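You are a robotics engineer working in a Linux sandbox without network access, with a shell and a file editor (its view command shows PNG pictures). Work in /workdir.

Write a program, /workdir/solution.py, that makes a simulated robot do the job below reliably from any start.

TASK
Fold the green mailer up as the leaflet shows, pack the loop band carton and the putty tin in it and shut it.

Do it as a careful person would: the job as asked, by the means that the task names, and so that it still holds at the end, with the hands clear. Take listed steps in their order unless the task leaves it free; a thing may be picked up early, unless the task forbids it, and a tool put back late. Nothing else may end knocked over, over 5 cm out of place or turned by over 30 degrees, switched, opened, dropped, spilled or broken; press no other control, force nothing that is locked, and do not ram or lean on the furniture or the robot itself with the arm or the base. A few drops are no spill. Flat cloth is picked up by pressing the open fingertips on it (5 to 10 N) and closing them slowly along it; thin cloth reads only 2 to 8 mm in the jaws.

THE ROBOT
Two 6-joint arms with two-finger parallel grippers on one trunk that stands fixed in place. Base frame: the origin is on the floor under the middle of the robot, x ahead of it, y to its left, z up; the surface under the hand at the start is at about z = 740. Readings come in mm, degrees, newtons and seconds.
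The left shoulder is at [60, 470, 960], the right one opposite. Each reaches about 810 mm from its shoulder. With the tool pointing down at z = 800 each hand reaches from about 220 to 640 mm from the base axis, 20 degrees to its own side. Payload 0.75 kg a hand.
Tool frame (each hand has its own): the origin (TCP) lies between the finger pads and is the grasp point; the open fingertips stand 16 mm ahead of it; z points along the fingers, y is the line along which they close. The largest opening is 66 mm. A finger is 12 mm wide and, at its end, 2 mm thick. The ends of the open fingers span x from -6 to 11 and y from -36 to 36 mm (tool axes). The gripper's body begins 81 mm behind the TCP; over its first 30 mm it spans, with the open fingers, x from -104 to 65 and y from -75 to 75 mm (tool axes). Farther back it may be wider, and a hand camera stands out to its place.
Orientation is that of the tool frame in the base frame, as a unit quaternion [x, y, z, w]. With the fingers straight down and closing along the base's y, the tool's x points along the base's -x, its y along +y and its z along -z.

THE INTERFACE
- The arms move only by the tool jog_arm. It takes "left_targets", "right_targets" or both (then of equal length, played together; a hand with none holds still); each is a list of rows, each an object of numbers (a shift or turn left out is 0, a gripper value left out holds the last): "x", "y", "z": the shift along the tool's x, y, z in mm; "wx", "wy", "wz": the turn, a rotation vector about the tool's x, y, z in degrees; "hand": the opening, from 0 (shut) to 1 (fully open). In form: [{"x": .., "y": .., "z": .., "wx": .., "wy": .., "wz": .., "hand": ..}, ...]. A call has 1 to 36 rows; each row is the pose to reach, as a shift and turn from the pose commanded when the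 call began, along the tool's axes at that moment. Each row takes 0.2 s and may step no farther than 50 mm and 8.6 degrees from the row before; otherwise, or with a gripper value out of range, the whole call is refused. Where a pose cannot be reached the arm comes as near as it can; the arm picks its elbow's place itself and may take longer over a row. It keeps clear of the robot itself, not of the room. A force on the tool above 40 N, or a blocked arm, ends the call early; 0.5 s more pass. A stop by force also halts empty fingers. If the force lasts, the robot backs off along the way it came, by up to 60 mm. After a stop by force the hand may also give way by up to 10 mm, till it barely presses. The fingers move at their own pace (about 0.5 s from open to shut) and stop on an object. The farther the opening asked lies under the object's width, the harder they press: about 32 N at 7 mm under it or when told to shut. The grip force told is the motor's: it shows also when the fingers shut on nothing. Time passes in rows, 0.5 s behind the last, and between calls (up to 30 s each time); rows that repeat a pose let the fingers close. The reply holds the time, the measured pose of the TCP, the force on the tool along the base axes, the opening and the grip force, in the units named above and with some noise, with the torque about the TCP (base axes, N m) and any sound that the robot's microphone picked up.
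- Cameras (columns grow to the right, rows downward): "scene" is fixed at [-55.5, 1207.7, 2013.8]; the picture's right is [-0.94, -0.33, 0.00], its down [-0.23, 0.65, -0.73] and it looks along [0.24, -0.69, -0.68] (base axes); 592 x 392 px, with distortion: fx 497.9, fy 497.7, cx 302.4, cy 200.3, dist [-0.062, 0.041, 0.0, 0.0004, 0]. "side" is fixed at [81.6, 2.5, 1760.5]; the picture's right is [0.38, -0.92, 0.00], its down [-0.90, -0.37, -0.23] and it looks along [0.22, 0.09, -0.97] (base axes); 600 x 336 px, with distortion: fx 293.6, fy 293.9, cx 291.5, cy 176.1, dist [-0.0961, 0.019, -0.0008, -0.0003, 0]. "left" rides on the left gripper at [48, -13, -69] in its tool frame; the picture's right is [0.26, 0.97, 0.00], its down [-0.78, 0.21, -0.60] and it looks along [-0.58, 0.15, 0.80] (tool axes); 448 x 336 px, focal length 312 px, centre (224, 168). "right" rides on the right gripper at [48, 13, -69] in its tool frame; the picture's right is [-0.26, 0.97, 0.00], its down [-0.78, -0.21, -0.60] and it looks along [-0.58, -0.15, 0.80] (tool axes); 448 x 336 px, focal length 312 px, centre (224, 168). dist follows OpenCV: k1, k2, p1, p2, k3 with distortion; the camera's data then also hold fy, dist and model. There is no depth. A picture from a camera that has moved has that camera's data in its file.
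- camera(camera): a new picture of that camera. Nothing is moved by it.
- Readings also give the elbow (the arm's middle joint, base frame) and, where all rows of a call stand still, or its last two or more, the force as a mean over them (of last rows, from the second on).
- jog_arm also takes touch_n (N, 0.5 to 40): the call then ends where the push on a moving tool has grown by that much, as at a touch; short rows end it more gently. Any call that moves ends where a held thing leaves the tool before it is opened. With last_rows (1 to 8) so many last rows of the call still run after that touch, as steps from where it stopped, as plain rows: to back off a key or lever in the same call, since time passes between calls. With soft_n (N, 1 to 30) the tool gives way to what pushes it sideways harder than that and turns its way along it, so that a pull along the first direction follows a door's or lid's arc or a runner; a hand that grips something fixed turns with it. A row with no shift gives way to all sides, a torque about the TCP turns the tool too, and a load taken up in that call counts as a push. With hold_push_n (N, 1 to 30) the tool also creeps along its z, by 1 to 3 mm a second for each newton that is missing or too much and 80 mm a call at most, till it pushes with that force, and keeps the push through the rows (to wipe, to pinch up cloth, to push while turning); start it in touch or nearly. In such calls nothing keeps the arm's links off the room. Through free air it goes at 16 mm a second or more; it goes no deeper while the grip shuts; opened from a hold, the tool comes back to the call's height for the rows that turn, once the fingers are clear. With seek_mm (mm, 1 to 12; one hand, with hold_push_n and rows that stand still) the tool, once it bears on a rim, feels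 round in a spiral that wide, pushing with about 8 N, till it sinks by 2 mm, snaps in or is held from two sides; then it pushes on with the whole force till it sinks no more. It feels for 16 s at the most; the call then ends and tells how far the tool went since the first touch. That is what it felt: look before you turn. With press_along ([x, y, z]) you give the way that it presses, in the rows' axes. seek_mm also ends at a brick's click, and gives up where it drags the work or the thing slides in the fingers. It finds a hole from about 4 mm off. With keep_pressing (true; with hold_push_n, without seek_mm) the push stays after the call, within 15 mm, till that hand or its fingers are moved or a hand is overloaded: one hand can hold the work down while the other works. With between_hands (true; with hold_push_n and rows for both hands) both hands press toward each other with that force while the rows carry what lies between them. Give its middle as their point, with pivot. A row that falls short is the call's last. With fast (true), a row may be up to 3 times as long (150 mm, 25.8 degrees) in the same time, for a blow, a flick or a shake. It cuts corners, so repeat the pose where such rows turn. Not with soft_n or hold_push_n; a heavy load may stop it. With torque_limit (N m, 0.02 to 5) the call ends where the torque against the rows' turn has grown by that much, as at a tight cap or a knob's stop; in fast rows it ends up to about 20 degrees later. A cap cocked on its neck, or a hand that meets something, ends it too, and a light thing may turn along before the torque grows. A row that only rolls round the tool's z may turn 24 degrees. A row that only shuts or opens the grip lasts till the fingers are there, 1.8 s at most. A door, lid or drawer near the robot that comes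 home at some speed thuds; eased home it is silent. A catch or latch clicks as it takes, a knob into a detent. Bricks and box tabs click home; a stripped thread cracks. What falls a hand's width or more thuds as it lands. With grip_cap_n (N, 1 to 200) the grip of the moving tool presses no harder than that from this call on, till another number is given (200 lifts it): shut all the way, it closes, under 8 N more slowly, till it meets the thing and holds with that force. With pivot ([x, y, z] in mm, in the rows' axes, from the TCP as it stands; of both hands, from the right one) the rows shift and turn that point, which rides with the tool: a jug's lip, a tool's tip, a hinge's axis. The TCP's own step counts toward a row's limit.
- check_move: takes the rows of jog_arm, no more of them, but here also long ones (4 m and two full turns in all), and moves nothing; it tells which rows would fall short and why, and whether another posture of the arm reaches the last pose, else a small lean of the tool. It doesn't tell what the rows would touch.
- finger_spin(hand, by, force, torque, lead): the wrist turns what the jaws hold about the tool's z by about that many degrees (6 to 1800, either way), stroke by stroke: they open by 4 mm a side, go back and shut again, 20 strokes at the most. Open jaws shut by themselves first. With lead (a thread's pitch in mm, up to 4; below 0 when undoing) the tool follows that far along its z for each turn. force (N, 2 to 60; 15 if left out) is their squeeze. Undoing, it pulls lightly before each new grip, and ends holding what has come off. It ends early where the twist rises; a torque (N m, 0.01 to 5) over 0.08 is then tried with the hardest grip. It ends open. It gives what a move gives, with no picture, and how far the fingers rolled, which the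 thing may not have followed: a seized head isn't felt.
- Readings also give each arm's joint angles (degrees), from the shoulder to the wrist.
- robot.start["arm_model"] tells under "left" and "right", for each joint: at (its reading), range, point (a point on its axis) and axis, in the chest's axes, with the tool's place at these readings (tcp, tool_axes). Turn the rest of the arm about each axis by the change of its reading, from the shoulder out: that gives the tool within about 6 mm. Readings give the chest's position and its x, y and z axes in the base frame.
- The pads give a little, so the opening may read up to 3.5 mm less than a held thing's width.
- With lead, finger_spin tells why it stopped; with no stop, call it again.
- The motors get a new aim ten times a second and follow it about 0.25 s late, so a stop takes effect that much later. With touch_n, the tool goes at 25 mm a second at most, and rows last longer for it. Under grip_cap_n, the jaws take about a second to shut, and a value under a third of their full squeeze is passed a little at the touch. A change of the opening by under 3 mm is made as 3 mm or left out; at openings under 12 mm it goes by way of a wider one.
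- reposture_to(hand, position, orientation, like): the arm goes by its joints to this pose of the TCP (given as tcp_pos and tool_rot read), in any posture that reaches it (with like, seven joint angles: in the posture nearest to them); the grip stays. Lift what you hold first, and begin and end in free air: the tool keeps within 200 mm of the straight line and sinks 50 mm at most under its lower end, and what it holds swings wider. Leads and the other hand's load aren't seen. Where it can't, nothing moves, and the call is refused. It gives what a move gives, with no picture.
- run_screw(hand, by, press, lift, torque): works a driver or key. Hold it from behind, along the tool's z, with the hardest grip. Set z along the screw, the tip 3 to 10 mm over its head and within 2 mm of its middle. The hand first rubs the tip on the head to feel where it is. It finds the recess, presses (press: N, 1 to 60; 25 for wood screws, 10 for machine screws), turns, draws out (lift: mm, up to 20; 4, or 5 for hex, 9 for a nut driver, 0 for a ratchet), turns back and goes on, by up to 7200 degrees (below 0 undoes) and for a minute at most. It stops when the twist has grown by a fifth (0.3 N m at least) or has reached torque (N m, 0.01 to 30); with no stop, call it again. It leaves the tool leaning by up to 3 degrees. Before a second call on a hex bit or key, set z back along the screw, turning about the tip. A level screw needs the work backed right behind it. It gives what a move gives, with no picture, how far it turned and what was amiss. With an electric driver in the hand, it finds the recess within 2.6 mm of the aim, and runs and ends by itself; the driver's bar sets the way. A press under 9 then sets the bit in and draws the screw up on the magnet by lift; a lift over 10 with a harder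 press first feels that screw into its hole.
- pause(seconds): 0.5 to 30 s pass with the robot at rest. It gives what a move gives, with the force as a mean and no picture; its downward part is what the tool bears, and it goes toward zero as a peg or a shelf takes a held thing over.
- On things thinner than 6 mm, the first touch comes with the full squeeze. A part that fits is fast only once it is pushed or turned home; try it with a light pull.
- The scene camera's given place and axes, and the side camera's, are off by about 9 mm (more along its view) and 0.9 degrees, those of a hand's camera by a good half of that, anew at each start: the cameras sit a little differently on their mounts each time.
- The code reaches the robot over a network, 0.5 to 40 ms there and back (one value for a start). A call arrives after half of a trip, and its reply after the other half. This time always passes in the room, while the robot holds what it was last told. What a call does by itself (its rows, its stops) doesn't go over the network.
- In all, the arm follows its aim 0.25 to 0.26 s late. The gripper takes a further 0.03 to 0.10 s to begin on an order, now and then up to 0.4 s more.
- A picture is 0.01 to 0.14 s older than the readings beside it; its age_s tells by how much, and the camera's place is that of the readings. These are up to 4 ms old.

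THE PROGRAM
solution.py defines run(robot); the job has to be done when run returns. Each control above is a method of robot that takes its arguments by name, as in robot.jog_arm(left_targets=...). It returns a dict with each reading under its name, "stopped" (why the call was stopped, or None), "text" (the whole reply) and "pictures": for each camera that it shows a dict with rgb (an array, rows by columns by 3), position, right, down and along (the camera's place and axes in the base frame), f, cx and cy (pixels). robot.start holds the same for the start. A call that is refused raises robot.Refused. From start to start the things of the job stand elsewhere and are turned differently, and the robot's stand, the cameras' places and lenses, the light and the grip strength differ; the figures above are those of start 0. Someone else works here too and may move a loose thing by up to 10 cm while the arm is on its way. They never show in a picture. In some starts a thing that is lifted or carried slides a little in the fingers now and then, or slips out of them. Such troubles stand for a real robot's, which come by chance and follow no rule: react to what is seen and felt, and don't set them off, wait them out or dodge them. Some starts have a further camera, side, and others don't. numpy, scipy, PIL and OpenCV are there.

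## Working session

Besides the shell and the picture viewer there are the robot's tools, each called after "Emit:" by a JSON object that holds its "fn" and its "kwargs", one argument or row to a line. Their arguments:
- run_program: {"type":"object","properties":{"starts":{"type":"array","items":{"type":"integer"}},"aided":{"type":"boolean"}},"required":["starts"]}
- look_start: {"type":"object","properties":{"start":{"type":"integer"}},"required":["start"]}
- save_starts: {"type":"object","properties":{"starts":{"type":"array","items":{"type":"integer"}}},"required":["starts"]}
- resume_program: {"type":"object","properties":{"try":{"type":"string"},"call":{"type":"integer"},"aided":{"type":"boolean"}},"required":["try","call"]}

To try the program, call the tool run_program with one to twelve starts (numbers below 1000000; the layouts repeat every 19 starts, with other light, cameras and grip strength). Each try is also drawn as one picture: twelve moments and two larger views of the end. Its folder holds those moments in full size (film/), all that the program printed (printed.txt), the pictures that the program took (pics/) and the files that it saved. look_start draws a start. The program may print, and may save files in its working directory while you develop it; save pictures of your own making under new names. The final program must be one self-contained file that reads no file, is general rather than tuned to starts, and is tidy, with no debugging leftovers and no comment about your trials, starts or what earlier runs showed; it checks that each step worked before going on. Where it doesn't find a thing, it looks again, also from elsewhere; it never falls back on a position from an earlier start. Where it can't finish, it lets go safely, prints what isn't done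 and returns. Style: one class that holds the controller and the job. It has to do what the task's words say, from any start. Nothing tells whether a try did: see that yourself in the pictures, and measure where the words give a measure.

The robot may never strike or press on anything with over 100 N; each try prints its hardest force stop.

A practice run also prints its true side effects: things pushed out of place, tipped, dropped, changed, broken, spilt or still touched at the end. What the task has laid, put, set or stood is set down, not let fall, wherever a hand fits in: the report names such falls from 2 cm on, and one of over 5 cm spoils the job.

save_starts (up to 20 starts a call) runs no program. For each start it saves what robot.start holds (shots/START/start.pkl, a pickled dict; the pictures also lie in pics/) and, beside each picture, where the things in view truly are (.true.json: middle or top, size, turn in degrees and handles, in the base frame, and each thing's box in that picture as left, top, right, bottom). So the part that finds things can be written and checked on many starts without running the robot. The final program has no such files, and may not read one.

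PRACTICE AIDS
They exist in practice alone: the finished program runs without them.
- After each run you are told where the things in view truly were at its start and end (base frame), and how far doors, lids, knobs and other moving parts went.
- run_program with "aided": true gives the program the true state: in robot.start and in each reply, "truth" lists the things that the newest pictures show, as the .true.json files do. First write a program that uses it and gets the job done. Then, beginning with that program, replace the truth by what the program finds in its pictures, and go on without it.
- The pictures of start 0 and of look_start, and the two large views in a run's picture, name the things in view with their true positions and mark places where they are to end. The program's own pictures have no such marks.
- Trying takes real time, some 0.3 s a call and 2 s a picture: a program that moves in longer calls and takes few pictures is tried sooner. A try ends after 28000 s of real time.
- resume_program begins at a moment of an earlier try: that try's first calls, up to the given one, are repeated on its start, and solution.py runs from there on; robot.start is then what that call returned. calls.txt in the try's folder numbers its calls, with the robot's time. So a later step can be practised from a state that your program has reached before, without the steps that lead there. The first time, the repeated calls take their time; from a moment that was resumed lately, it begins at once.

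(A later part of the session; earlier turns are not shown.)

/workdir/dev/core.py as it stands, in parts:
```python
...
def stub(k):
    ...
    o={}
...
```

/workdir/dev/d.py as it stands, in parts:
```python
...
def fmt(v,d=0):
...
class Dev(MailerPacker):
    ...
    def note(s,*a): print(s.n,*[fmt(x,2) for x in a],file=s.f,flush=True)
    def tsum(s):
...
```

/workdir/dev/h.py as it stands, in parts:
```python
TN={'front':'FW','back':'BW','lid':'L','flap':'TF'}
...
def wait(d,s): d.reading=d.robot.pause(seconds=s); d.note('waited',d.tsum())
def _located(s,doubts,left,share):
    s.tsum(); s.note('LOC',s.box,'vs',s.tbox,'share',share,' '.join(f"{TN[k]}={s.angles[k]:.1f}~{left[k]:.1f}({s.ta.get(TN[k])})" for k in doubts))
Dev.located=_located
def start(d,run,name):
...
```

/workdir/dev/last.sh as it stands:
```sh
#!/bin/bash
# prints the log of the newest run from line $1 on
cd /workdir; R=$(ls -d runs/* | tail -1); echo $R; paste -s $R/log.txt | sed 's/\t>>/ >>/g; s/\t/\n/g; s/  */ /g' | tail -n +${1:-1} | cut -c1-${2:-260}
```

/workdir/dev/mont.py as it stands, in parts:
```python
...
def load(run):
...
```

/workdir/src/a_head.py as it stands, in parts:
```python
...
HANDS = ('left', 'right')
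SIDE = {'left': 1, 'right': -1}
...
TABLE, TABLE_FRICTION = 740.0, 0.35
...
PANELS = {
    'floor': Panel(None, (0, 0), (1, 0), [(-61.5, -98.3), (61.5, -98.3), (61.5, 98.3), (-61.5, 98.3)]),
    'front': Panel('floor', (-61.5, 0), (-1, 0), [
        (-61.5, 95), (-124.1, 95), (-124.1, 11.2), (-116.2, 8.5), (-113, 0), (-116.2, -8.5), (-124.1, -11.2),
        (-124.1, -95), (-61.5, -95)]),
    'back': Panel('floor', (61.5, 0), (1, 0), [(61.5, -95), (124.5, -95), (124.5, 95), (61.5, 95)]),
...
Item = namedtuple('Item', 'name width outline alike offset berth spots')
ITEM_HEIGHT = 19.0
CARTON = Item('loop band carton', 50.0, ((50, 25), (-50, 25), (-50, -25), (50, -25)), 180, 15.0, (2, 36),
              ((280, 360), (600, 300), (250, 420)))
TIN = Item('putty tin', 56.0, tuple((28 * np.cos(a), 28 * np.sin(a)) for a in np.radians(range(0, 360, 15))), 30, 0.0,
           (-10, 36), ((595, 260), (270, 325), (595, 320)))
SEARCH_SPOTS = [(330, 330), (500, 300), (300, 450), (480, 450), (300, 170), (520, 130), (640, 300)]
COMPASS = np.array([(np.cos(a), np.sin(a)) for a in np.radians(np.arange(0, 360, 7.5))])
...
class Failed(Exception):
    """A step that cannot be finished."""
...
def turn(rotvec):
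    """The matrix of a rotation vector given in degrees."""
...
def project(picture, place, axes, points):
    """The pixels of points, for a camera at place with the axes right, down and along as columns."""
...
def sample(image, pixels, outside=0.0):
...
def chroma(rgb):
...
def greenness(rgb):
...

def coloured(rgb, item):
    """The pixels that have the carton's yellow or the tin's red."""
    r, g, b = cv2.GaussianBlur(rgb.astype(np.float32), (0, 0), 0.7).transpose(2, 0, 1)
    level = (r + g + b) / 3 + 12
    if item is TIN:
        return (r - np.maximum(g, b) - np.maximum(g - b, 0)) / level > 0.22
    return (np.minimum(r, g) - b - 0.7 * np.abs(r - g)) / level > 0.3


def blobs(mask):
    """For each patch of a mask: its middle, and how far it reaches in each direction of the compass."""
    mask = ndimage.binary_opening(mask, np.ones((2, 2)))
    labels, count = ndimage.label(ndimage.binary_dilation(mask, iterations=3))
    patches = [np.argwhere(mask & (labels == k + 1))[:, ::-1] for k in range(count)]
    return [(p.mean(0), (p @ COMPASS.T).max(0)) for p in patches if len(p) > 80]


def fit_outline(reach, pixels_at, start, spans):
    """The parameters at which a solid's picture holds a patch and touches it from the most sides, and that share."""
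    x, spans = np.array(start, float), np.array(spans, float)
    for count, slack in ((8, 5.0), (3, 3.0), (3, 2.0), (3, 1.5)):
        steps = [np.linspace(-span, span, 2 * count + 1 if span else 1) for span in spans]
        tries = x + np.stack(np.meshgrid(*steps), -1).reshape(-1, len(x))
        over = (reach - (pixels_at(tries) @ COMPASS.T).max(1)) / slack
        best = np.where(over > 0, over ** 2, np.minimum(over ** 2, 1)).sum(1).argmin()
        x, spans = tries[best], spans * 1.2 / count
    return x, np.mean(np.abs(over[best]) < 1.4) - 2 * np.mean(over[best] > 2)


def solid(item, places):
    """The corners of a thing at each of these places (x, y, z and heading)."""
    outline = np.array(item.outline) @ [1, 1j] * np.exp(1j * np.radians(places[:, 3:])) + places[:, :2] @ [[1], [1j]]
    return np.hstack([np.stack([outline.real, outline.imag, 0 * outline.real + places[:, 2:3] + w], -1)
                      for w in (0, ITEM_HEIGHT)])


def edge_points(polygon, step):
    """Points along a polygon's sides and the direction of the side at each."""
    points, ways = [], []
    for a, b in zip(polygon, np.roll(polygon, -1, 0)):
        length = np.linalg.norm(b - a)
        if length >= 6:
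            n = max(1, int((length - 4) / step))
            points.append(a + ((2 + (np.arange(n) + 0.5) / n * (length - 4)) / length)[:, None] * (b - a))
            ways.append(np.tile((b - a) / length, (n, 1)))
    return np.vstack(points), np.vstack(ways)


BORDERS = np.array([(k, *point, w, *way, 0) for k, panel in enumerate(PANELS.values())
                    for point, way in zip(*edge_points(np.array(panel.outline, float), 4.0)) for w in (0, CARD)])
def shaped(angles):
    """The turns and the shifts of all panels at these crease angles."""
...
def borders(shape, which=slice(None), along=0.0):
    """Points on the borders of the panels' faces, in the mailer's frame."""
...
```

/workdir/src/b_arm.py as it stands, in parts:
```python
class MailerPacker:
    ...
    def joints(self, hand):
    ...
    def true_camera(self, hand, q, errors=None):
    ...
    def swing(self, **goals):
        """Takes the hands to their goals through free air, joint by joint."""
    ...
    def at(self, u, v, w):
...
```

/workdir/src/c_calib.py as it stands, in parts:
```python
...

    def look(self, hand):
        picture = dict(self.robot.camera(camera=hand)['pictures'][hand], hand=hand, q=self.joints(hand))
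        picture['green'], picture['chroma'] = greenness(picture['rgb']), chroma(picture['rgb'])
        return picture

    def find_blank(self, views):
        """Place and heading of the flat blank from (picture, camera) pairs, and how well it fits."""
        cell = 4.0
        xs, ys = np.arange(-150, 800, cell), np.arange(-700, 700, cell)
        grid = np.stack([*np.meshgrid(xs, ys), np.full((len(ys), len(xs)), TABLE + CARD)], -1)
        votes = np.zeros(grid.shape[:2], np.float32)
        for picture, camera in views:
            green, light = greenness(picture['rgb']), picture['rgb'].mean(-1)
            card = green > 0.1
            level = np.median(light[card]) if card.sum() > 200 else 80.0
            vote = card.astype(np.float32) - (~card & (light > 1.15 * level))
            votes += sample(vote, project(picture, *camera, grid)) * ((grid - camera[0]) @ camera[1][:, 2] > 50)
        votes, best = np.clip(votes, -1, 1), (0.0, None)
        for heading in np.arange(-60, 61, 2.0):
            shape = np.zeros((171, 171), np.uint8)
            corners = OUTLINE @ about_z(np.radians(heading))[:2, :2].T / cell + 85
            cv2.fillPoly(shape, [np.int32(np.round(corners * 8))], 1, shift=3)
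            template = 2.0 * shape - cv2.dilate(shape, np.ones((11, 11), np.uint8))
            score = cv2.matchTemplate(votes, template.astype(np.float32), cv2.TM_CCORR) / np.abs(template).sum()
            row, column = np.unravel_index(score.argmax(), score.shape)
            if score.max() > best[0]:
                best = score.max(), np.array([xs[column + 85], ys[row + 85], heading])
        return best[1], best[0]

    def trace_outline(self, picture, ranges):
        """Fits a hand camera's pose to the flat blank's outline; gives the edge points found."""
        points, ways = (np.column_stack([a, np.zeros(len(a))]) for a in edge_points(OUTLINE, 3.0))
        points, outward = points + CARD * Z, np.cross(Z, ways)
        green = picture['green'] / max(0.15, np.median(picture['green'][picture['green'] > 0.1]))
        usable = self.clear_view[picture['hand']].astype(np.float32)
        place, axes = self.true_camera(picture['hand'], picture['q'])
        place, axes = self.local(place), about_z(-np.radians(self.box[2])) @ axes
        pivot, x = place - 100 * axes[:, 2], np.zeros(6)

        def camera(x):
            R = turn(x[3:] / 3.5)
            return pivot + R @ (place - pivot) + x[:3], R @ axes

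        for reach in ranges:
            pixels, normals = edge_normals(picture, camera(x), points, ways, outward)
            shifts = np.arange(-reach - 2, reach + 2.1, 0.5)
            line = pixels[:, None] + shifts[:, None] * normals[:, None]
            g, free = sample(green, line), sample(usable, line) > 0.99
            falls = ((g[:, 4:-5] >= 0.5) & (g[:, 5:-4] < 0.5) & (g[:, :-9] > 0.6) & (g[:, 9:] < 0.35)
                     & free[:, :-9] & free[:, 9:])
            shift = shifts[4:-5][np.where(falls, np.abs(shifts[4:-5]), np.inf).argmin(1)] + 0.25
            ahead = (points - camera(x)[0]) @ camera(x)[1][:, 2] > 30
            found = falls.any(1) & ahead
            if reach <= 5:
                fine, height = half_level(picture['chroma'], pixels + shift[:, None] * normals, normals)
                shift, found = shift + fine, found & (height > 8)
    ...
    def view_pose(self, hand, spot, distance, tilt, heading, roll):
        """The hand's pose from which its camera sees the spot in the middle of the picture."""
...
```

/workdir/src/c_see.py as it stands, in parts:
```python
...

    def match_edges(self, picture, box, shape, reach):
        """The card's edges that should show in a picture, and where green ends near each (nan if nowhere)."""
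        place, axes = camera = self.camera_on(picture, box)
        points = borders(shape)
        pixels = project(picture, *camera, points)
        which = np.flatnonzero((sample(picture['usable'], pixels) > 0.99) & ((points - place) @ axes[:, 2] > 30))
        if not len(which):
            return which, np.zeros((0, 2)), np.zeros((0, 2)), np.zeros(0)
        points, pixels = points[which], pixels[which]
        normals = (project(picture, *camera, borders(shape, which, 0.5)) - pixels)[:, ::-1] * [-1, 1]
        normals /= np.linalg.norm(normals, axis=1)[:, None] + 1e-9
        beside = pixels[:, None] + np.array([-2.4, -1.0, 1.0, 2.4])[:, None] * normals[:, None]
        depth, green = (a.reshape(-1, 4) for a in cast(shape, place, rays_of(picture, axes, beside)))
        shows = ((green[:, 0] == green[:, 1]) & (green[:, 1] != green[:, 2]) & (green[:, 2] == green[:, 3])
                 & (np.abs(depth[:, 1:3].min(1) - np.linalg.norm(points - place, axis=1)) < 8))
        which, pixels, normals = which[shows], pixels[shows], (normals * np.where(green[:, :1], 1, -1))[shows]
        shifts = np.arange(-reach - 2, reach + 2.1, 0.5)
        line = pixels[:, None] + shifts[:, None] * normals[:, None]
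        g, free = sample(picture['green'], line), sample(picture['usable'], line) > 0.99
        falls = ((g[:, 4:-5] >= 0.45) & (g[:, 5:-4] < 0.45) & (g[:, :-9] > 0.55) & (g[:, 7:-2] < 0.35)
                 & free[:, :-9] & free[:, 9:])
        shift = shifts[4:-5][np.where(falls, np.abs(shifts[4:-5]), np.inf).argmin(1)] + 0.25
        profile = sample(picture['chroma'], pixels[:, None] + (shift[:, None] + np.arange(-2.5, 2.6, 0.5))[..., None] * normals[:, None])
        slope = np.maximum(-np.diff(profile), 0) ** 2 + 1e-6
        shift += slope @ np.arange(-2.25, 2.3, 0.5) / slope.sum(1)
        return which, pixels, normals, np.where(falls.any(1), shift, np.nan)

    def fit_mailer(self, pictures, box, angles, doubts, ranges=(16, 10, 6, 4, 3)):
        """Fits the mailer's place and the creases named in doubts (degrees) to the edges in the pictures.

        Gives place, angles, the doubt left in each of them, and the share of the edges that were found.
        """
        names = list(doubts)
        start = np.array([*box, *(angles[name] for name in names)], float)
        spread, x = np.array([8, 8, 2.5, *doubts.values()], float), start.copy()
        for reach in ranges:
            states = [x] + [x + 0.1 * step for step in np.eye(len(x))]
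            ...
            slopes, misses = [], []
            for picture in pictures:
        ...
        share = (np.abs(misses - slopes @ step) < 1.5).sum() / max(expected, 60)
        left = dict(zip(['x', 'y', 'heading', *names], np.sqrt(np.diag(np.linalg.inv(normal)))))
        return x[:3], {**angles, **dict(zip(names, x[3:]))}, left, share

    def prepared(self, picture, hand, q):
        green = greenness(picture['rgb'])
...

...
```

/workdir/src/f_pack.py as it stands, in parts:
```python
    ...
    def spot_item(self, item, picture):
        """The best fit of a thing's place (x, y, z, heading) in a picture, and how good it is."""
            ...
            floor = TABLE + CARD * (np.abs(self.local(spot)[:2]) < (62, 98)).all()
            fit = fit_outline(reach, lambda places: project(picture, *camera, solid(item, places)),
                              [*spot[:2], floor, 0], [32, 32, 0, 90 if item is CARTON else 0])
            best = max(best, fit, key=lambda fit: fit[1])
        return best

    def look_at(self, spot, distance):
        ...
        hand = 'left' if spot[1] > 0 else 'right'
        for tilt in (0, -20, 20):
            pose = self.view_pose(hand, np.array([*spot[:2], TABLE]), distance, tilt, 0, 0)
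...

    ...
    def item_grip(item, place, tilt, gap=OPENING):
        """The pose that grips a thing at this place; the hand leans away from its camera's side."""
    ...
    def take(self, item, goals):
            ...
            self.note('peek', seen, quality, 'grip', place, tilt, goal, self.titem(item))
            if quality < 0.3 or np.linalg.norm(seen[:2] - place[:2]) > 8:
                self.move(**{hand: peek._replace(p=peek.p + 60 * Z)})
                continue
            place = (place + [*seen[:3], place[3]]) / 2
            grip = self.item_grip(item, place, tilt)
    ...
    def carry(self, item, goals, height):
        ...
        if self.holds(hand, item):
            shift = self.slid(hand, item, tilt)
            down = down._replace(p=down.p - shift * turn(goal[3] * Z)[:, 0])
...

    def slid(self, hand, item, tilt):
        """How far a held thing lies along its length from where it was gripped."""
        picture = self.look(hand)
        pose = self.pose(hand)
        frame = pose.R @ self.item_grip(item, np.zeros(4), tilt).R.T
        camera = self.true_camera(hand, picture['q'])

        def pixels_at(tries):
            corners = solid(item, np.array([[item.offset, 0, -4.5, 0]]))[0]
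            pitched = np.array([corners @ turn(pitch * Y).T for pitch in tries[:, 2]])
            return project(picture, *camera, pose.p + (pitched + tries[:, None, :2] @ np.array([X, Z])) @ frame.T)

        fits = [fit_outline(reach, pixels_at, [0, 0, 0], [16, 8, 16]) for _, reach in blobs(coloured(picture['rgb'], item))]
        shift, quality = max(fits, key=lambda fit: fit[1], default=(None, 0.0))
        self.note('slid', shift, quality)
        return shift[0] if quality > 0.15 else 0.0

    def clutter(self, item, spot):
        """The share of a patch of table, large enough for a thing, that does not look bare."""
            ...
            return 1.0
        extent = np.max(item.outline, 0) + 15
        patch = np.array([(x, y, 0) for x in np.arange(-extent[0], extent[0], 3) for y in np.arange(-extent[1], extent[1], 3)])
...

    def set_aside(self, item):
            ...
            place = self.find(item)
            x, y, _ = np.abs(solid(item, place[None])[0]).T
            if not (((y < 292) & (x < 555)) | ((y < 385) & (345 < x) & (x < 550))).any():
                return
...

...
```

Emit:
{"fn": "run_program", "kwargs": {
  "starts": [2],
  "aided": true
}}

```text
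start 2: the program ran to its end; ended at 187 s after 115 calls; force stops 0; side effects: none; picture: runs/056_start2/film.png
truly, at the start (base frame, mm): green mailer middle [350.0, 25.0, 741.0], turned -124.0 degrees; loop band carton middle [395.0, 333.0, 749.0], turned 117.0 degrees; green mailer inside top [353.0, 22.0, 743.0], turned -124.0 degrees; putty tin middle [337.0, -236.0, 749.0], turned -42.0 degrees; green mailer left front ear middle [343.0, 177.0, 741.0], turned to -0.0 degrees (shut 90.0, open 0.0); green mailer left outer wall middle [423.0, 132.0, 741.0], turned to 0.0 degrees (shut 90.0, open 0.0); green mailer left wall top middle [443.0, 161.0, 741.0], turned to 0.0 degrees (shut 90.0, open 0.0); green mailer left inner wall middle [462.0, 189.0, 741.0], turned to 0.0 degrees (shut 90.0, open 0.0); green mailer front wall middle [273.0, 77.0, 741.0], turned to 0.0 degrees (shut 90.0, open 0.0); green mailer right back ear middle [357.0, -128.0, 741.0], turned to 0.0 degrees (shut 90.0, open 0.0); green mailer left back ear middle [495.0, 74.0, 741.0], turned to 0.0 degrees (shut 90.0, open 0.0); green mailer right outer wall middle [277.0, -83.0, 741.0], turned to 0.0 degrees (shut 90.0, open 0.0); green mailer right wall top middle [257.0, -112.0, 741.0], turned to 0.0 degrees (shut 90.0, open 0.0); green mailer right inner wall middle [238.0, -140.0, 741.0], turned to 0.0 degrees (shut 90.0, open 0.0); green mailer back wall middle [427.0, -28.0, 741.0], turned to -0.0 degrees (shut 90.0, open 0.0); green mailer right lid wing middle [441.0, -171.0, 741.0], turned to 0.0 degrees (shut 90.0, open 0.0)
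truly, at the end (base frame, mm): green mailer middle [350.0, 25.0, 741.0], turned -124.0 degrees; loop band carton middle [604.0, 304.0, 749.0], turned 0.0 degrees; green mailer inside top [353.0, 22.0, 743.0], turned -124.0 degrees; putty tin middle [597.0, -259.0, 749.0], turned -46.0 degrees; green mailer right lid wing middle [441.0, -171.0, 741.0], turned to 0.0 degrees (shut 90.0, open 0.0); thumb nut middle [510.0, 425.0, 747.0], turned 180.0 degrees; thumb nut middle [450.0, 425.0, 747.0], turned 180.0 degrees; green mailer left inner wall middle [462.0, 189.0, 741.0], turned to 0.0 degrees (shut 90.0, open 0.0); green mailer left wall top middle [443.0, 161.0, 741.0], turned to 0.0 degrees (shut 90.0, open 0.0); green mailer tuck flap middle [575.0, -128.0, 741.0], turned to -0.0 degrees (shut 90.0, open 0.0); thumb nut middle [510.0, 485.0, 747.0], turned 180.0 degrees; green mailer left outer wall middle [423.0, 132.0, 741.0], turned to 0.0 degrees (shut 90.0, open 0.0); green mailer right back ear middle [357.0, -128.0, 741.0], turned to 0.0 degrees (shut 90.0, open 0.0); green mailer lid middle [503.0, -79.0, 741.0], turned to -0.0 degrees (shut 90.0, open 0.0); green mailer left front ear middle [343.0, 177.0, 741.0], turned to -0.0 degrees (shut 90.0, open 0.0); green mailer left back ear middle [495.0, 74.0, 741.0], turned to 0.0 degrees (shut 90.0, open 0.0)
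truly, parts that move: green mailer left front ear turns from 90 (shut) to 0 (open) degrees: -0 at the start, -0 to -0 on the way, -0 at the end; green mailer left outer wall turns from 90 (shut) to 0 (open) degrees: 0 at the start, 0 to 0 on the way, 0 at the end; green mailer left wall top turns from 90 (shut) to 0 (open) degrees: 0 at the start, 0 to 0 on the way, 0 at the end; green mailer left inner wall turns from 90 (shut) to 0 (open) degrees: 0 at the start, 0 to 0 on the way, 0 at the end; green mailer front wall turns from 90 (shut) to 0 (open) degrees: 0 at the start, 0 to 0 on the way, 0 at the end; green mailer right back ear turns from 90 (shut) to 0 (open) degrees: 0 at the start, 0 to 0 on the way, 0 at the end; green mailer left back ear turns from 90 (shut) to 0 (open) degrees: 0 at the start, 0 to 0 on the way, 0 at the end; green mailer right outer wall turns from 90 (shut) to 0 (open) degrees: 0 at the start, 0 to 0 on the way, 0 at the end
```

```bash
cd /workdir; bash dev/last.sh 1 200; python3 dev/mont.py 56 40-100 c=5 s=0.75
```

```text
runs/056_start2
5 blank 346.00,16.00,-34.00 0.84
22 fingers True
22 traced 0.20,0.18,0.23,0.22,0.25,0.29,0.31,0.31
39 fingers True
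39 traced 0.29,0.30,0.30,0.31,0.31,0.34,0.34,0.37
39 box 349.43,22.10,-34.22 350.00,25.00,-34.00
39 SNAP cal
41 look loop band carton 401.38,331.24,740.00,-62.28 0.54 T 395,333,749 y117 t0
43 look loop band carton 398.92,329.88,740.00,-62.28 0.44 T 395,333,749 y117 t0
47 clutter {(280, np.float64(360.0)): np.float64(0.09090909090909091), (600, np.float64(300.0)): np.float64(0.0)}
49 look loop band carton 400.27,330.35,740.00,-61.92 0.48 T 395,333,749 y117 t0
51 look loop band carton 399.33,330.19,740.00,-62.28 0.48 T 395,333,749 y117 t0
53 peek 380.20,322.35,740.00,-63.00 0.38 grip 399.33,330.19,740.00,117.72 22 600.00,300.00,740.00,0.00 T 395,333,749 y117 t0
56 look loop band carton 400.25,330.43,740.00,-62.28 0.48 T 395,333,749 y117 t0
58 look loop band carton 398.53,330.24,740.00,-62.28 0.48 T 395,333,749 y117 t0
60 peek 380.12,322.48,740.00,-63.00 0.33 grip 398.53,330.24,740.00,117.72 22 600.00,300.00,740.00,0.00 T 395,333,749 y117 t0
63 look loop band carton 400.93,329.93,740.00,-62.28 0.46 T 395,333,749 y117 t0
65 look loop band carton 398.84,330.54,740.00,-62.28 0.48 T 395,333,749 y117 t0
67 peek 396.08,330.34,740.00,-63.00 0.40 grip 398.84,330.54,740.00,117.72 22 600.00,300.00,740.00,0.00 T 395,333,749 y117 t0
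70 gripped 48.60 14.10
73 slid -2.13,-5.95,3.17 0.27
74 carried True -0.12,0.11,-0.86 T 604,303,750 y0 t0
79 look loop band carton 607.56,299.12,740.00,-4.14 0.50 T 604,304,749 y0 t0
81 look loop band carton 606.61,300.31,740.00,0.36 0.52 T 604,304,749 y0 t0
83 look putty tin 341.01,-235.79,740.00,0.00 0.67 T 337,-236,749 y-42 t0
85 clutter {(595, np.float64(-260.0)): np.float64(0.0)}
87 look putty tin 340.39,-236.63,740.00,0.00 0.73 T 337,-236,749 y-42 t0
89 peek 336.87,-237.65,740.00,0.00 0.71 grip 340.39,-236.63,740.00,0.00 10 595.00,-260.00,740.00,330.00 T 337,-236,749 y-42 t0
92 gripped 49.90 0.00
97 look putty tin 340.16,-309.20,740.00,0.00 0.56 T 337,-306,749 y-46 t0
99 look putty tin 339.26,-306.93,740.00,0.00 0.60 T 337,-306,749 y-46 t0
101 peek 336.77,-307.37,740.00,0.00 0.67 grip 339.26,-306.93,740.00,60.00 10 595.00,-260.00,740.00,60.00 T 337,-306,749 y-46 t0
104 gripped 54.30 14.20
107 slid -2.00,9.87,15.02 -0.02
108 carried True 1.56,-0.65,0.55 T 597,-259,751 y-46 t1
113 look putty tin 598.66,-258.76,740.00,0.00 0.56 T 597,-259,749 y-46 t0
115 look putty tin 599.07,-260.20,740.00,0.00 0.67 T 597,-259,749 y-46 t0
115 SNAP aside
(1260, 1680, 3)
```

View /workdir/dev/a.png

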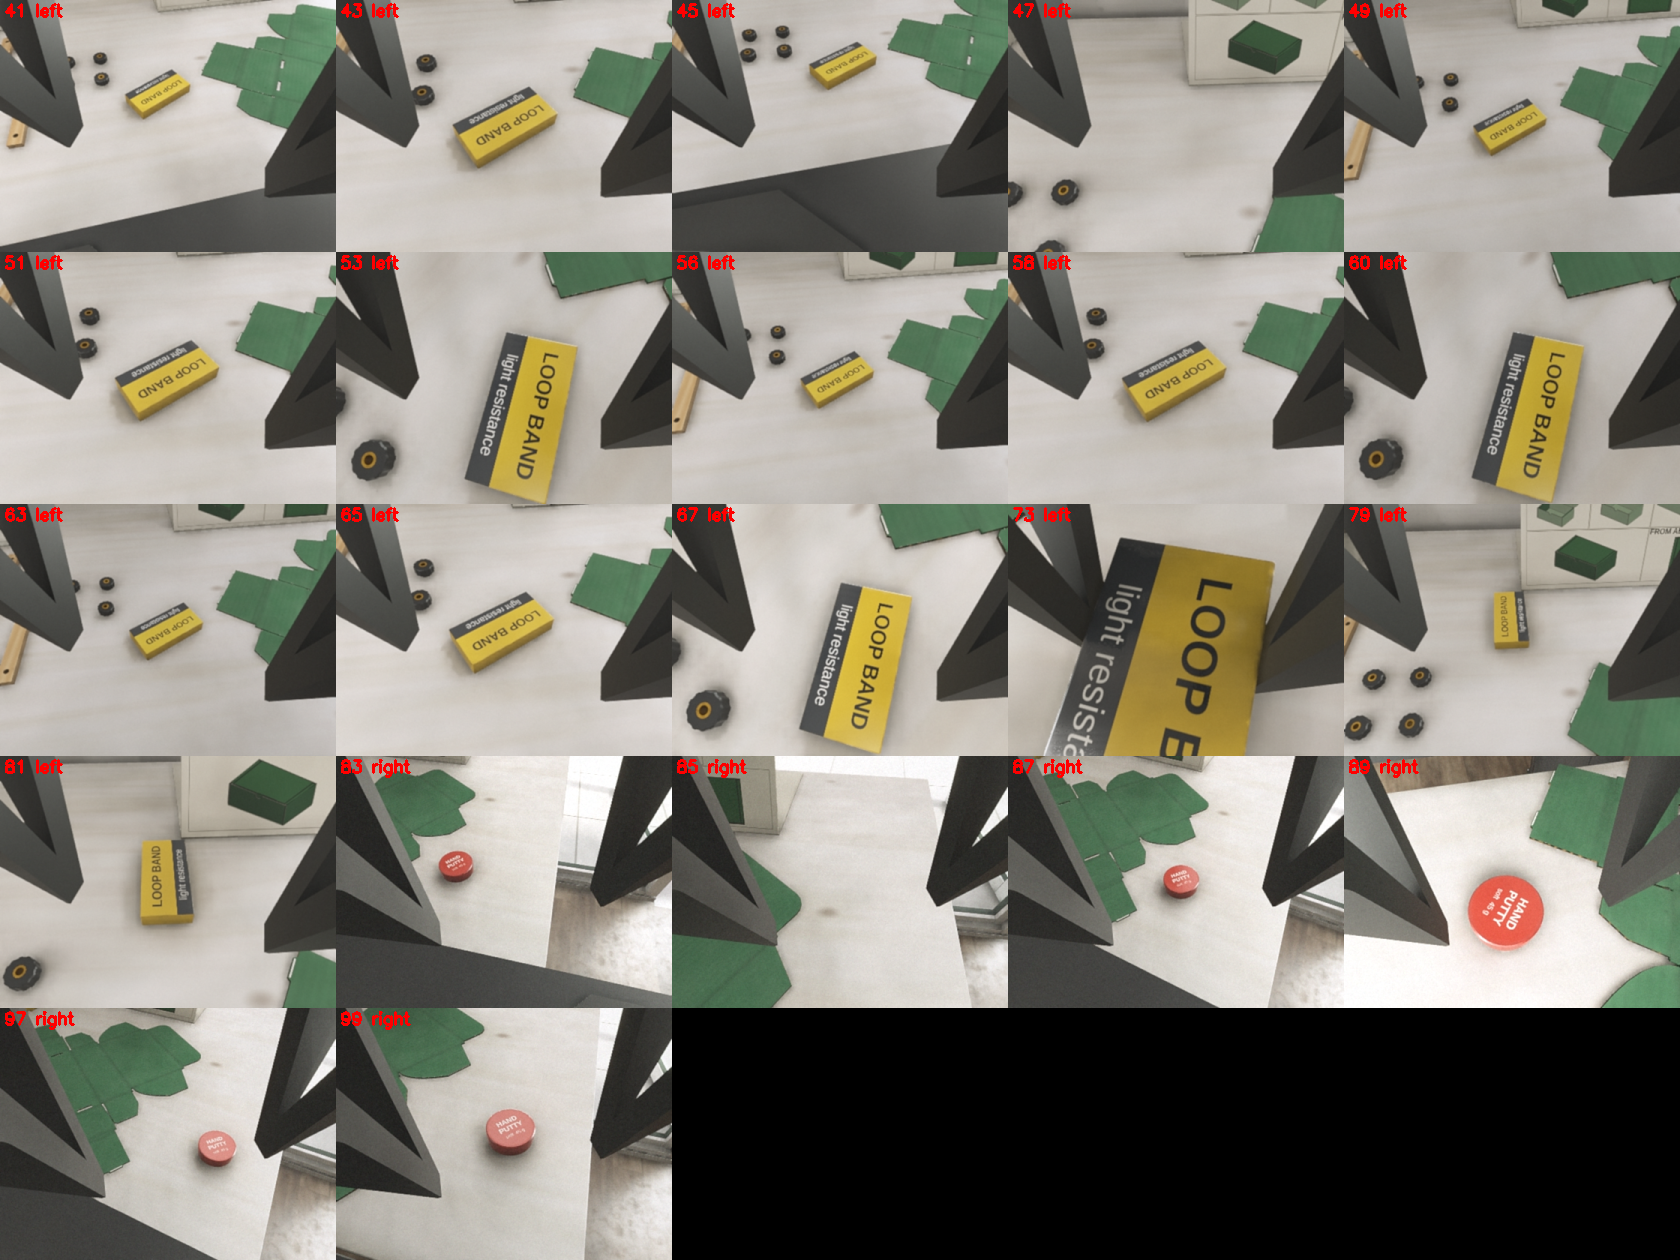

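```bash
cd /workdir; python3 - <<'EOF'
s=open('src/a_head.py').read()
i=s.index('def coloured('); j=s.index('def edge_points(')
s=s[:i]+'''def coloured(rgb, item):
    """The pixels that have the carton's yellow or the tin's red."""
    r, g, b = cv2.GaussianBlur(rgb.astype(np.float32), (0, 0), 0.7).transpose(2, 0, 1)
    if item is TIN:
        tint, least = r - np.maximum(g, b) - np.maximum(g - b, 0), 0.16
    else:
        tint, least = np.minimum(r, g) - b - 0.7 * np.abs(r - g), 0.26
    return (tint > least * ((r + g + b) / 3 + 12)) & (tint > 0.45 * ndimage.maximum_filter(tint, 5))


def blobs(mask):
    """For each patch of a mask: its middle, and how far it reaches in each direction (nan at the picture's border)."""
    mask = ndimage.binary_opening(mask, np.ones((2, 2)))
    labels, count = ndimage.label(ndimage.binary_dilation(mask, iterations=3))
    for k in range(count):
        patch = np.argwhere(mask & (labels == k + 1))[:, ::-1]
        if len(patch) > 80:
            far = patch[(patch @ COMPASS.T).argmax(0)]
            cut = ((far < 2) | (far > np.subtract(mask.shape[::-1], 3))).any(1)
            yield patch.mean(0), np.where(cut, np.nan, (far * COMPASS).sum(1) + 0.3)


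def fit_outline(reach, pixels_at, start, spans):
    """The parameters at which a solid's picture holds a patch and touches it from the most sides, and that share."""
    x, spans, known = np.array(start, float), np.array(spans, float), ~np.isnan(reach)
    for count, slack in ((8, 6.0), (3, 4.0), (3, 2.5), (3, 2.0)):
        steps = [np.linspace(-span, span, 2 * count + 1 if span else 1) for span in spans]
        tries = x + np.stack(np.meshgrid(*steps), -1).reshape(-1, len(x))
        over = (reach[known] - (pixels_at(tries) @ COMPASS[known].T).max(1)) / slack
        best = np.where(over > 0, over ** 2, np.minimum(over ** 2, 1)).sum(1).argmin()
        x, spans = tries[best], spans * 1.3 / count
    return x, (np.sum(np.abs(over[best]) < 1.2) - 2 * np.sum(over[best] > 2)) / len(reach)


def solid(item, frames, origins, eye=None, stripe=0):
    """The corners of a thing in each of these poses; with an eye, those of the coloured part that it sees."""
    corners = np.array([(*corner, w) for w in (0, ITEM_HEIGHT) for corner in item.outline])
    corners = np.tile(corners, (len(origins), 1, 1))
    if stripe:
        top = corners[:, 4:].copy()
        top[..., 1] = stripe * np.minimum(stripe * top[..., 1], item.width / 2 - STRIPE)
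        toward = np.einsum('nji,nj->ni', frames, eye - origins)[:, None, :2]
        seen = (toward * np.sign(corners[..., :2]) > np.abs(corners[..., :2]) + 12).any(-1, keepdims=True)
        corners = np.hstack([np.where(seen, corners, [0, 0, ITEM_HEIGHT]), top])
    return origins[:, None] + np.einsum('nij,nkj->nki', frames, corners)


def turns(axis, degrees):
    return Rotation.from_rotvec(np.outer(degrees, axis), degrees=True).as_matrix()


'''+s[j:]
s=s.replace("ITEM_HEIGHT = 19.0","ITEM_HEIGHT, STRIPE = 19.0, 17.0").replace("((280, 360), (600, 300), (250, 420))","((290, 362), (290, 420), (260, 345))").replace("((595, 260), (270, 325), (595, 320))","((588, 258), (285, 325), (588, 310))")
open('src/a_head.py','w').write(s)
s=open('src/f_pack.py').read()
s=s.replace('''            fit = fit_outline(reach, lambda places: project(picture, *camera, solid(item, places)),
                              [*spot[:2], floor, 0], [32, 32, 0, 90 if item is CARTON else 0])
            best = max(best, fit, key=lambda fit: fit[1])
''','''            for stripe in (0, 1, -1) if item is CARTON else (0,):
                fit = fit_outline(
                    reach, lambda x: project(picture, *camera, solid(item, turns(Z, x[:, 3]), x[:, :3], camera[0], stripe)),
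                    [*spot[:2], floor, 0], [28, 28, 0, 90 if item is CARTON else 0])
                best = max(best, fit, key=lambda fit: fit[1])
''')
s=s.replace("for tilt in (0, -20, 20):","for tilt in (-20, 0, 20):")
s=s.replace("solid(item, place[None])[0]","solid(item, turns(Z, place[3:]), place[None, :3])[0]")
i=s.index('    def slid('); j=s.index('    def clutter(')
s=s[:i]+'''    def slid(self, hand, item, tilt):
        """How far a held thing lies along its length from where it was gripped."""
        picture, pose = self.look(hand), self.pose(hand)
        frame = pose.R @ self.item_grip(item, np.zeros(4), tilt).R.T
        camera = self.true_camera(hand, picture['q'])

        def pixels_at(x, stripe):
            origins = pose.p + ([item.offset, 0, -4.5] + x[:, :3]) @ frame.T
            return project(picture, *camera, solid(item, frame @ turns(Y, x[:, 3]), origins, camera[0], stripe))

        fits = [fit_outline(reach, lambda x: pixels_at(x, stripe), [0, 0, 0, 0], [16, 0, 8, 12])
                for _, reach in blobs(coloured(picture['rgb'], item)) for stripe in (0, 1, -1)]
        shift, quality = max(fits, key=lambda fit: fit[1], default=(None, 0.0))
        self.note('slid', shift, quality)
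        return shift[0] if quality > 0.25 else 0.0

'''+s[j:]
s=s.replace("shift = self.slid(hand, item, tilt)","shift = self.slid(hand, item, tilt) if item is CARTON else 0.0")
s=s.replace("extent = np.max(item.outline, 0) + 15","extent = np.max(item.outline, 0) + 12").replace("(345 < x)","(352 < x)")
s=s.replace("place = (place + [*seen[:3], place[3]]) / 2","place = np.append(seen[:3], place[3]) if quality > 0.5 else place")
open('src/f_pack.py','w').write(s)
EOF
cat > dev/it.py <<'EOF'
exec(open('/workdir/dev/core.py').read())
import time
for run in sys.argv[1:]:
  rec=load(run); d=stub(int(run.split(':')[1])); st=pickle.load(open(glob.glob(f"/workdir/runs/0{run.split(':')[0]}_start{run.split(':')[1]}/snap_cal.pkl")[0],'rb')); d.__dict__.update({k:v for k,v in st.items() if k!='aim'})
  off=None
  for r in rec:
    T={x['name']:x for x in r['reply'].get('truth',[])}
    if off is None and 'green mailer' in T: off=d.box[:2]-T['green mailer']['centre'][:2]
    if r['kind']=='cam' and r['cam'] in HANDS and r['n']>st['n']:
        h=r['cam']; d.reading=r['state']; p=dict(r['reply']['pictures'][h],hand=h,q=d.joints(h)); it=CARTON if h=='left' else TIN
        if r['state'][h+'_gripper_width']<52:
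            d.look=lambda h:p; d.note=print; tilt=round(np.degrees(np.arccos(-d.pose(h).R[2,2]))); d.slid(h,it,tilt); continue
        t=time.time(); x,q=d.spot_item(it,p)
        if x is not None and it.name in T: print(r['n'],h,x[:2]-T[it.name]['centre'][:2]-off,round((x[3]-T[it.name]['yaw']+90)%180-90,1) if it is CARTON else '',round(q,2),round(time.time()-t,2),end=' | ')
EOF
python3 dev/it.py 56:2
```

```text
41 left [4.7 2.1] -3.0 0.71 0.1 | 43 left [2.1 2.2] -1.7 0.6 0.07 | 45 left [-4.   1.1] 8.9 0.71 0.07 | 47 left [ 80.9 120.5] 63.3 0.1 0.07 | 49 left [2.8 2.4] -1.7 0.65 0.07 | 51 left [3.  1.8] -1.7 0.69 0.07 | 53 left [0.2 1.1] 0.4 0.75 0.13 | 56 left [2.9 2.6] -1.7 0.65 0.07 | 58 left [2.3 2. ] -1.7 0.65 0.07 | 60 left [1.1 0.4] 0.4 0.77 0.14 | 63 left [3.4 2.3] -1.7 0.65 0.08 | 65 left [2.4 1.9] -1.7 0.67 0.07 | 67 left [1.3 0.6] 0.4 0.9 0.14 | slid [3.6 0.  2.7 2.2] 0.2916666666666667
79 left [-2.7  8.2] 8.5 0.77 0.07 | 81 left [ 2.  -0.1] 0.9 0.77 0.13 | 83 right [1.7 1.5]  1.0 0.01 | 87 right [1.8 1.1]  1.0 0.01 | 89 right [0.4 1.3]  0.73 0.01 | 97 right [1.3 0.9]  1.0 0.01 | 99 right [1.4 1. ]  1.0 0.01 | 101 right [-0.4  1. ]  0.98 0.01 | 113 right [1.  1.2]  1.0 0.01 | 115 right [0.9 1.2]  1.0 0.01 | 
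```

```bash
cd /workdir; python3 - <<'EOF'
s=open('src/f_pack.py').read()
s=s.replace("place = np.append(seen[:3], place[3]) if quality > 0.5 else place","place = np.append(seen[:3], place[3] + (item is CARTON) * ((seen[3] - place[3] + 90) % 180 - 90))")
s=s.replace("if quality < 0.3 or np.linalg.norm(seen[:2] - place[:2]) > 8:","if quality < 0.4 or np.linalg.norm(seen[:2] - place[:2]) > 12:")
s=s.replace("return shift[0] if quality > 0.25 else 0.0","return shift[0] - np.clip(shift[0], -2, 2) if quality > 0.2 else 0.0")
open('src/f_pack.py','w').write(s)
s=open('src/c_see.py').read()
s=s.replace("def match_edges(self, picture, box, shape, reach):","def match_edges(self, picture, box, shape, reach, among=True):")
s=s.replace("which = np.flatnonzero((sample(picture['usable'], pixels) > 0.99) & ((points - place) @ axes[:, 2] > 30))","which = np.flatnonzero(among & (sample(picture['usable'], pixels) > 0.99) & ((points - place) @ axes[:, 2] > 30))")
i=s.index('    def prepared(')
s=s[:i]+'''    def scan(self, pictures, box, angles, name, low, high):
        """The angle of one crease at which the edges that hang on it fit the pictures best."""
        family = [name]
        for child, panel in PANELS.items():
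            family += [child] * (panel.parent in family)
        among = np.isin(BORDERS[:, 0], [list(PANELS).index(member) for member in family])

        def score(angle):
            shape = shaped({**angles, name: angle})
            shifts = np.concatenate([self.match_edges(picture, box, shape, 4, among)[3] for picture in pictures])
            return np.nan_to_num(1 - 0.2 * np.abs(shifts), nan=-0.4).sum() - 0.02 * abs(angle - angles[name])

        return max(np.arange(low, high + 1, 4.0), key=score)

    def search_mailer(self, pictures, box, angles):
        """The place, within reach of a shove from box, at which the mailer's panels lie most on green."""
        points = borders(shaped(angles))[::9]
        masks = [np.where(p['usable'] > 0, cv2.GaussianBlur(np.float32(p['green'] > 0.5), (0, 0), 2), 0.45) for p in pictures]
        for span, turned in ((130, 40), (16, 6)):
            shifts = np.stack(np.meshgrid(*[np.linspace(-span, span, 23)] * 2, [0]), -1).reshape(-1, 1, 3)
            fits = []
            for heading in box[2] + np.linspace(-turned, turned, 13):
                moved = points @ turn(heading * Z).T + [*box[:2], TABLE] + shifts
                cover = sum(sample(mask, project(p, *self.true_camera(p['hand'], p['q']), moved), 0.45).mean(1)
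                            for p, mask in zip(pictures, masks))
                fits.append((cover.max(), *box[:2] + shifts[cover.argmax(), 0, :2], heading))
            box = np.array(max(fits)[1:])
        return box

    def watch_pose(self, hand, tilt=5.0, distance=350.0):
        return self.view_pose(hand, self.at(0, 50 * SIDE[hand], 20), distance, tilt, 0, 0)

    def fit_pictures(self, pictures, box, ranges):
        """Place, angles and the share of edges found; the creases named in ranges may stand anywhere within them."""
        doubts = {name: 4.0 for name, angle in self.angles.items() if abs(angle) > 3 or name in ranges}
        box, angles, share = self.fit_mailer(pictures, box, self.angles, doubts)
        if ranges:
            for name, (low, high) in list(ranges.items()) * min(2, len(ranges)):
                angles[name] = self.scan(pictures, box, angles, name, low, high)
            box, angles, share = self.fit_mailer(pictures, box, angles, doubts, (8, 5, 4, 3))
        return box, angles, share

    def locate(self, ranges=None, hands=HANDS):
        """Looks at the mailer from where the hands are and renews its place and angles; tells if they fit."""
        pictures = [self.look(hand) for hand in hands]
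        fit = self.fit_pictures(pictures, self.box, ranges or {})
        if fit[2] < 0.55:
            found = self.search_mailer(pictures, self.box, self.angles)
            fit = max(fit, self.fit_pictures(pictures, found, ranges or {}), key=lambda fit: fit[2])
        if fit[2] > 0.35:
            self.box, self.angles = fit[:2]
        self.located(ranges or {}, fit[2])
        return fit[2] > 0.35

    def inspect(self, ranges=None, hands=HANDS):
        """Looks at the mailer from above; if the pictures do not fit, again from elsewhere and with every crease in doubt."""
        for tilt, distance in ((5, 350), (-15, 400), (15, 420)):
            self.swing(**{hand: self.watch_pose(hand, tilt, distance) for hand in hands})
            if self.locate(ranges, hands):
                return
            ranges = dict.fromkeys(self.angles, (-40, 120))
        raise Failed('the mailer was lost from sight')
'''
s=s.replace('''        Gives place, angles, the doubt left in each of them, and the share of the edges that were found.''','''        Gives place, angles and the share of the edges that were found.''')
s=s.replace('''        left = dict(zip(['x', 'y', 'heading', *names], np.sqrt(np.diag(np.linalg.inv(normal)))))
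        return x[:3], {**angles, **dict(zip(names, x[3:]))}, left, share''','''        return x[:3], {**angles, **dict(zip(names, x[3:]))}, share''')
open('src/c_see.py','w').write(s)
s=open('src/c_calib.py').read()
i=s.index('    def look('); j=s.index('    def find_blank')
s=s[:i]+'''    def look(self, hand):
        picture = self.robot.camera(camera=hand)['pictures'][hand]
        green = greenness(picture['rgb'])
        level = max(0.15, np.median(green[green > 0.1])) if (green > 0.1).any() else 0.3
        return dict(picture, hand=hand, q=self.joints(hand), green=green / level, chroma=chroma(picture['rgb']),
                    usable=np.float32(self.clear_view.get(hand, 1)))

'''+s[j:]
s=s.replace('''        green = picture['green'] / max(0.15, np.median(picture['green'][picture['green'] > 0.1]))
''','').replace("g, free = sample(green, line)","g, free = sample(picture['green'], line)")
open('src/c_calib.py','w').write(s)
s=open('dev/h.py').read()
i=s.index('def _located'); j=s.index('Dev.located')
s=s[:i]+'''def _located(s,ranges,share):
    s.tsum(); off=s.__dict__.get('off',0)
    s.note('LOC',fmt(s.box),'d',fmt(s.box-s.tbox-off,1) if s.tbox is not None else '','sh',share,' '.join(f"{TN[k]}={s.angles[k]:.0f}({s.ta.get(TN[k],0):.0f})" for k in s.angles if k in ranges or abs(s.angles[k]-s.ta.get(TN[k],0))>5))
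'''+s[j:]
open('dev/h.py','w').write(s)
EOF
cat > dev/vt.py <<'EOF'
exec(open('/workdir/dev/core.py').read()); exec(open('/workdir/dev/h.py').read().split('def sync')[0])
import time
rng=np.random.default_rng(0)
class Cam:
    def camera(s,camera): return s.r['reply']
def test(run,snap,ns,ranges,guess={},shove=0):
    rec={r['n']:r for r in load(run)}; d=stub(int(run.split(':')[1])); st=pickle.load(open(f'/workdir/runs/{snap}','rb')); d.__dict__.update({k:v for k,v in st.items() if k!='aim'}); d.robot=Cam()
    A={}; 
    for n in sorted(rec):
        if n<=max(ns):
            for x in rec[n]['reply'].get('truth',[]):
                if x['name']=='green mailer': tb=np.array([*x['centre'][:2],x['yaw']+90.])
                elif 'now' in x: A[''.join(w[0] for w in x['name'].split()[2:]).upper()]=x['now']
    pics=[]
    for n in ns: d.robot.r=rec[n]; d.reading=rec[n]['state']; pics.append(d.look(rec[n]['cam']))
    d.angles={k:A.get(v,st['angles'].get(k,0)) for k,v in TN.items()}; T=dict(d.angles); d.angles.update(guess); d.box=tb+[5,4,0]+shove*rng.uniform(-1,1,3)*[1,1,0.3]
    it=iter(pics); d.look=lambda h:next(it); d.located=lambda r,sh:print(run,ns,'d',d.box-tb,'sh %.2f'%sh,' '.join(f"{TN[k]}={d.angles[k]:.0f}({T[k]:.0f})" for k in T if k in ranges or abs(T[k]-d.angles[k])>5),end=' ')
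    t=time.time(); d.locate(ranges,[rec[n]['cam'] for n in ns]); print('%.1fs'%(time.time()-t))
def pairs(run):
    c=[r for r in load(run) if r['kind']=='cam' and r['cam'] in HANDS]; return [(a['n'],b['n']) for a,b in zip(c,c[1:]) if b['n']==a['n']+1]
if __name__=='__main__':
    S='049_start16/snap_box.pkl'; ears={f'{h} {e} ear':(-70,110) for h in HANDS for e in('front','back')}
    for run in('40:16','41:16','42:16','43:16','44:16','45:16'):
        for ns in pairs(run):
            test(run,S,ns,{'back':(0,130),'front':(0,130),**ears},{**dict.fromkeys(ears,0),'back':88,'front':90,'lid':0},4)
    for ns in pairs('49:16')+pairs('41:16'): test('49:16' if ns[0]>200 else '41:16',S,ns,{},shove=95)
    test('51:16',S,(333,334),{'lid':(30,100),'flap':(30,110)},{'lid':90,'flap':90}); test('52:16',S,(337,338),{'lid':(30,100),'flap':(30,110)},{'lid':90,'flap':90}); test('53:16',S,(332,333),{'lid':(30,100),'flap':(30,110)},{'lid':90,'flap':90},60)
EOF
python3 dev/vt.py
```

```text
40:16 (46, 47) d [ 4.6  4.3 -0.1] sh 0.74 FW=5(0) BW=0(0) LFE=-2(0) LBE=0(0) RFE=-4(0) RBE=0(0) 3.9s
40:16 (77, 78) d [4.6 4.4 0.3] sh 0.81 FW=-0(0) BW=83(83) LFE=1(0) LBE=-2(-1) RFE=3(1) RBE=-3(-1) 3.4s
40:16 (111, 112) d [5.3 4.  0.2] sh 0.93 FW=34(34) BW=76(77) LFE=0(0) LBE=-1(-1) RFE=0(-0) RBE=-1(-1) 3.5s
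41:16 (46, 47) d [5.1 3.8 0.2] sh 0.71 FW=1(0) BW=0(0) LFE=0(0) LBE=0(0) RFE=-0(0) RBE=0(0) 3.8s
41:16 (84, 85) d [4.8 4.5 0. ] sh 0.70 FW=-0(0) BW=98(84) L=0(5) LFE=3(1) LBE=-66(-40) RFE=-1(1) RBE=-42(-40) 3.6s
41:16 (122, 123) d [5.4 4.3 0.1] sh 0.90 FW=74(75) BW=93(91) L=0(5) LFE=-13(-13) LBE=-46(-40) RFE=-13(-13) RBE=-43(-39) 3.4s
42:16 (124, 125) d [4.9 4.3 0.1] sh 0.91 FW=74(75) BW=92(88) L=0(6) LFE=-13(-13) LBE=-50(90) RFE=-12(-13) RBE=-43(90) 3.7s
42:16 (145, 146) d [ 5.9  3.7 -0. ] sh 0.82 FW=87(88) BW=90(88) L=0(5) LFE=-2(84) LBE=-46(-41) RFE=-13(-13) RBE=-42(-39) 3.7s
42:16 (166, 167) d [ 4.8  4.  -0.2] sh 0.88 FW=86(86) BW=87(86) L=0(5) LFE=86(84) LBE=-50(-41) RFE=87(85) RBE=-43(-40) 3.9s
44:16 (181, 182) d [ 5.6  4.5 -0.1] sh 0.85 FW=88(88) BW=91(88) L=0(5) LFE=86(84) LBE=90(89) RFE=86(85) RBE=-45(-40) 4.0s
45:16 (173, 174) d [5.  3.9 0. ] sh 0.86 FW=87(87) BW=91(88) L=0(5) LFE=86(84) LBE=90(89) RFE=87(85) RBE=-45(90) 3.7s
49:16 (250, 251) d [ 47.1   8.8 -10.8] sh 0.26  1.1s
49:16 (282, 283) d [ 2.3 78.  24.7] sh 0.09  1.3s
41:16 (46, 47) d [5.2 3.8 0.2] sh 0.71  0.2s
41:16 (84, 85) d [ 4.6  4.3 -0. ] sh 0.80 BW=93(84) 0.2s
41:16 (122, 123) d [ 79.2 -47.8   7. ] sh 0.04  1.0s
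51:16 (333, 334) d [-0.5  5.   0.3] sh 0.75 FW=97(91) L=80(75) TF=56(56) 1.7s
52:16 (337, 338) d [ 5.6  2.6 -0.2] sh 0.78 L=90(70) TF=86(103) 1.7s
53:16 (332, 333) d [6.3 5.2 0.3] sh 0.84 L=88(91) TF=87(88) 3.6s
```

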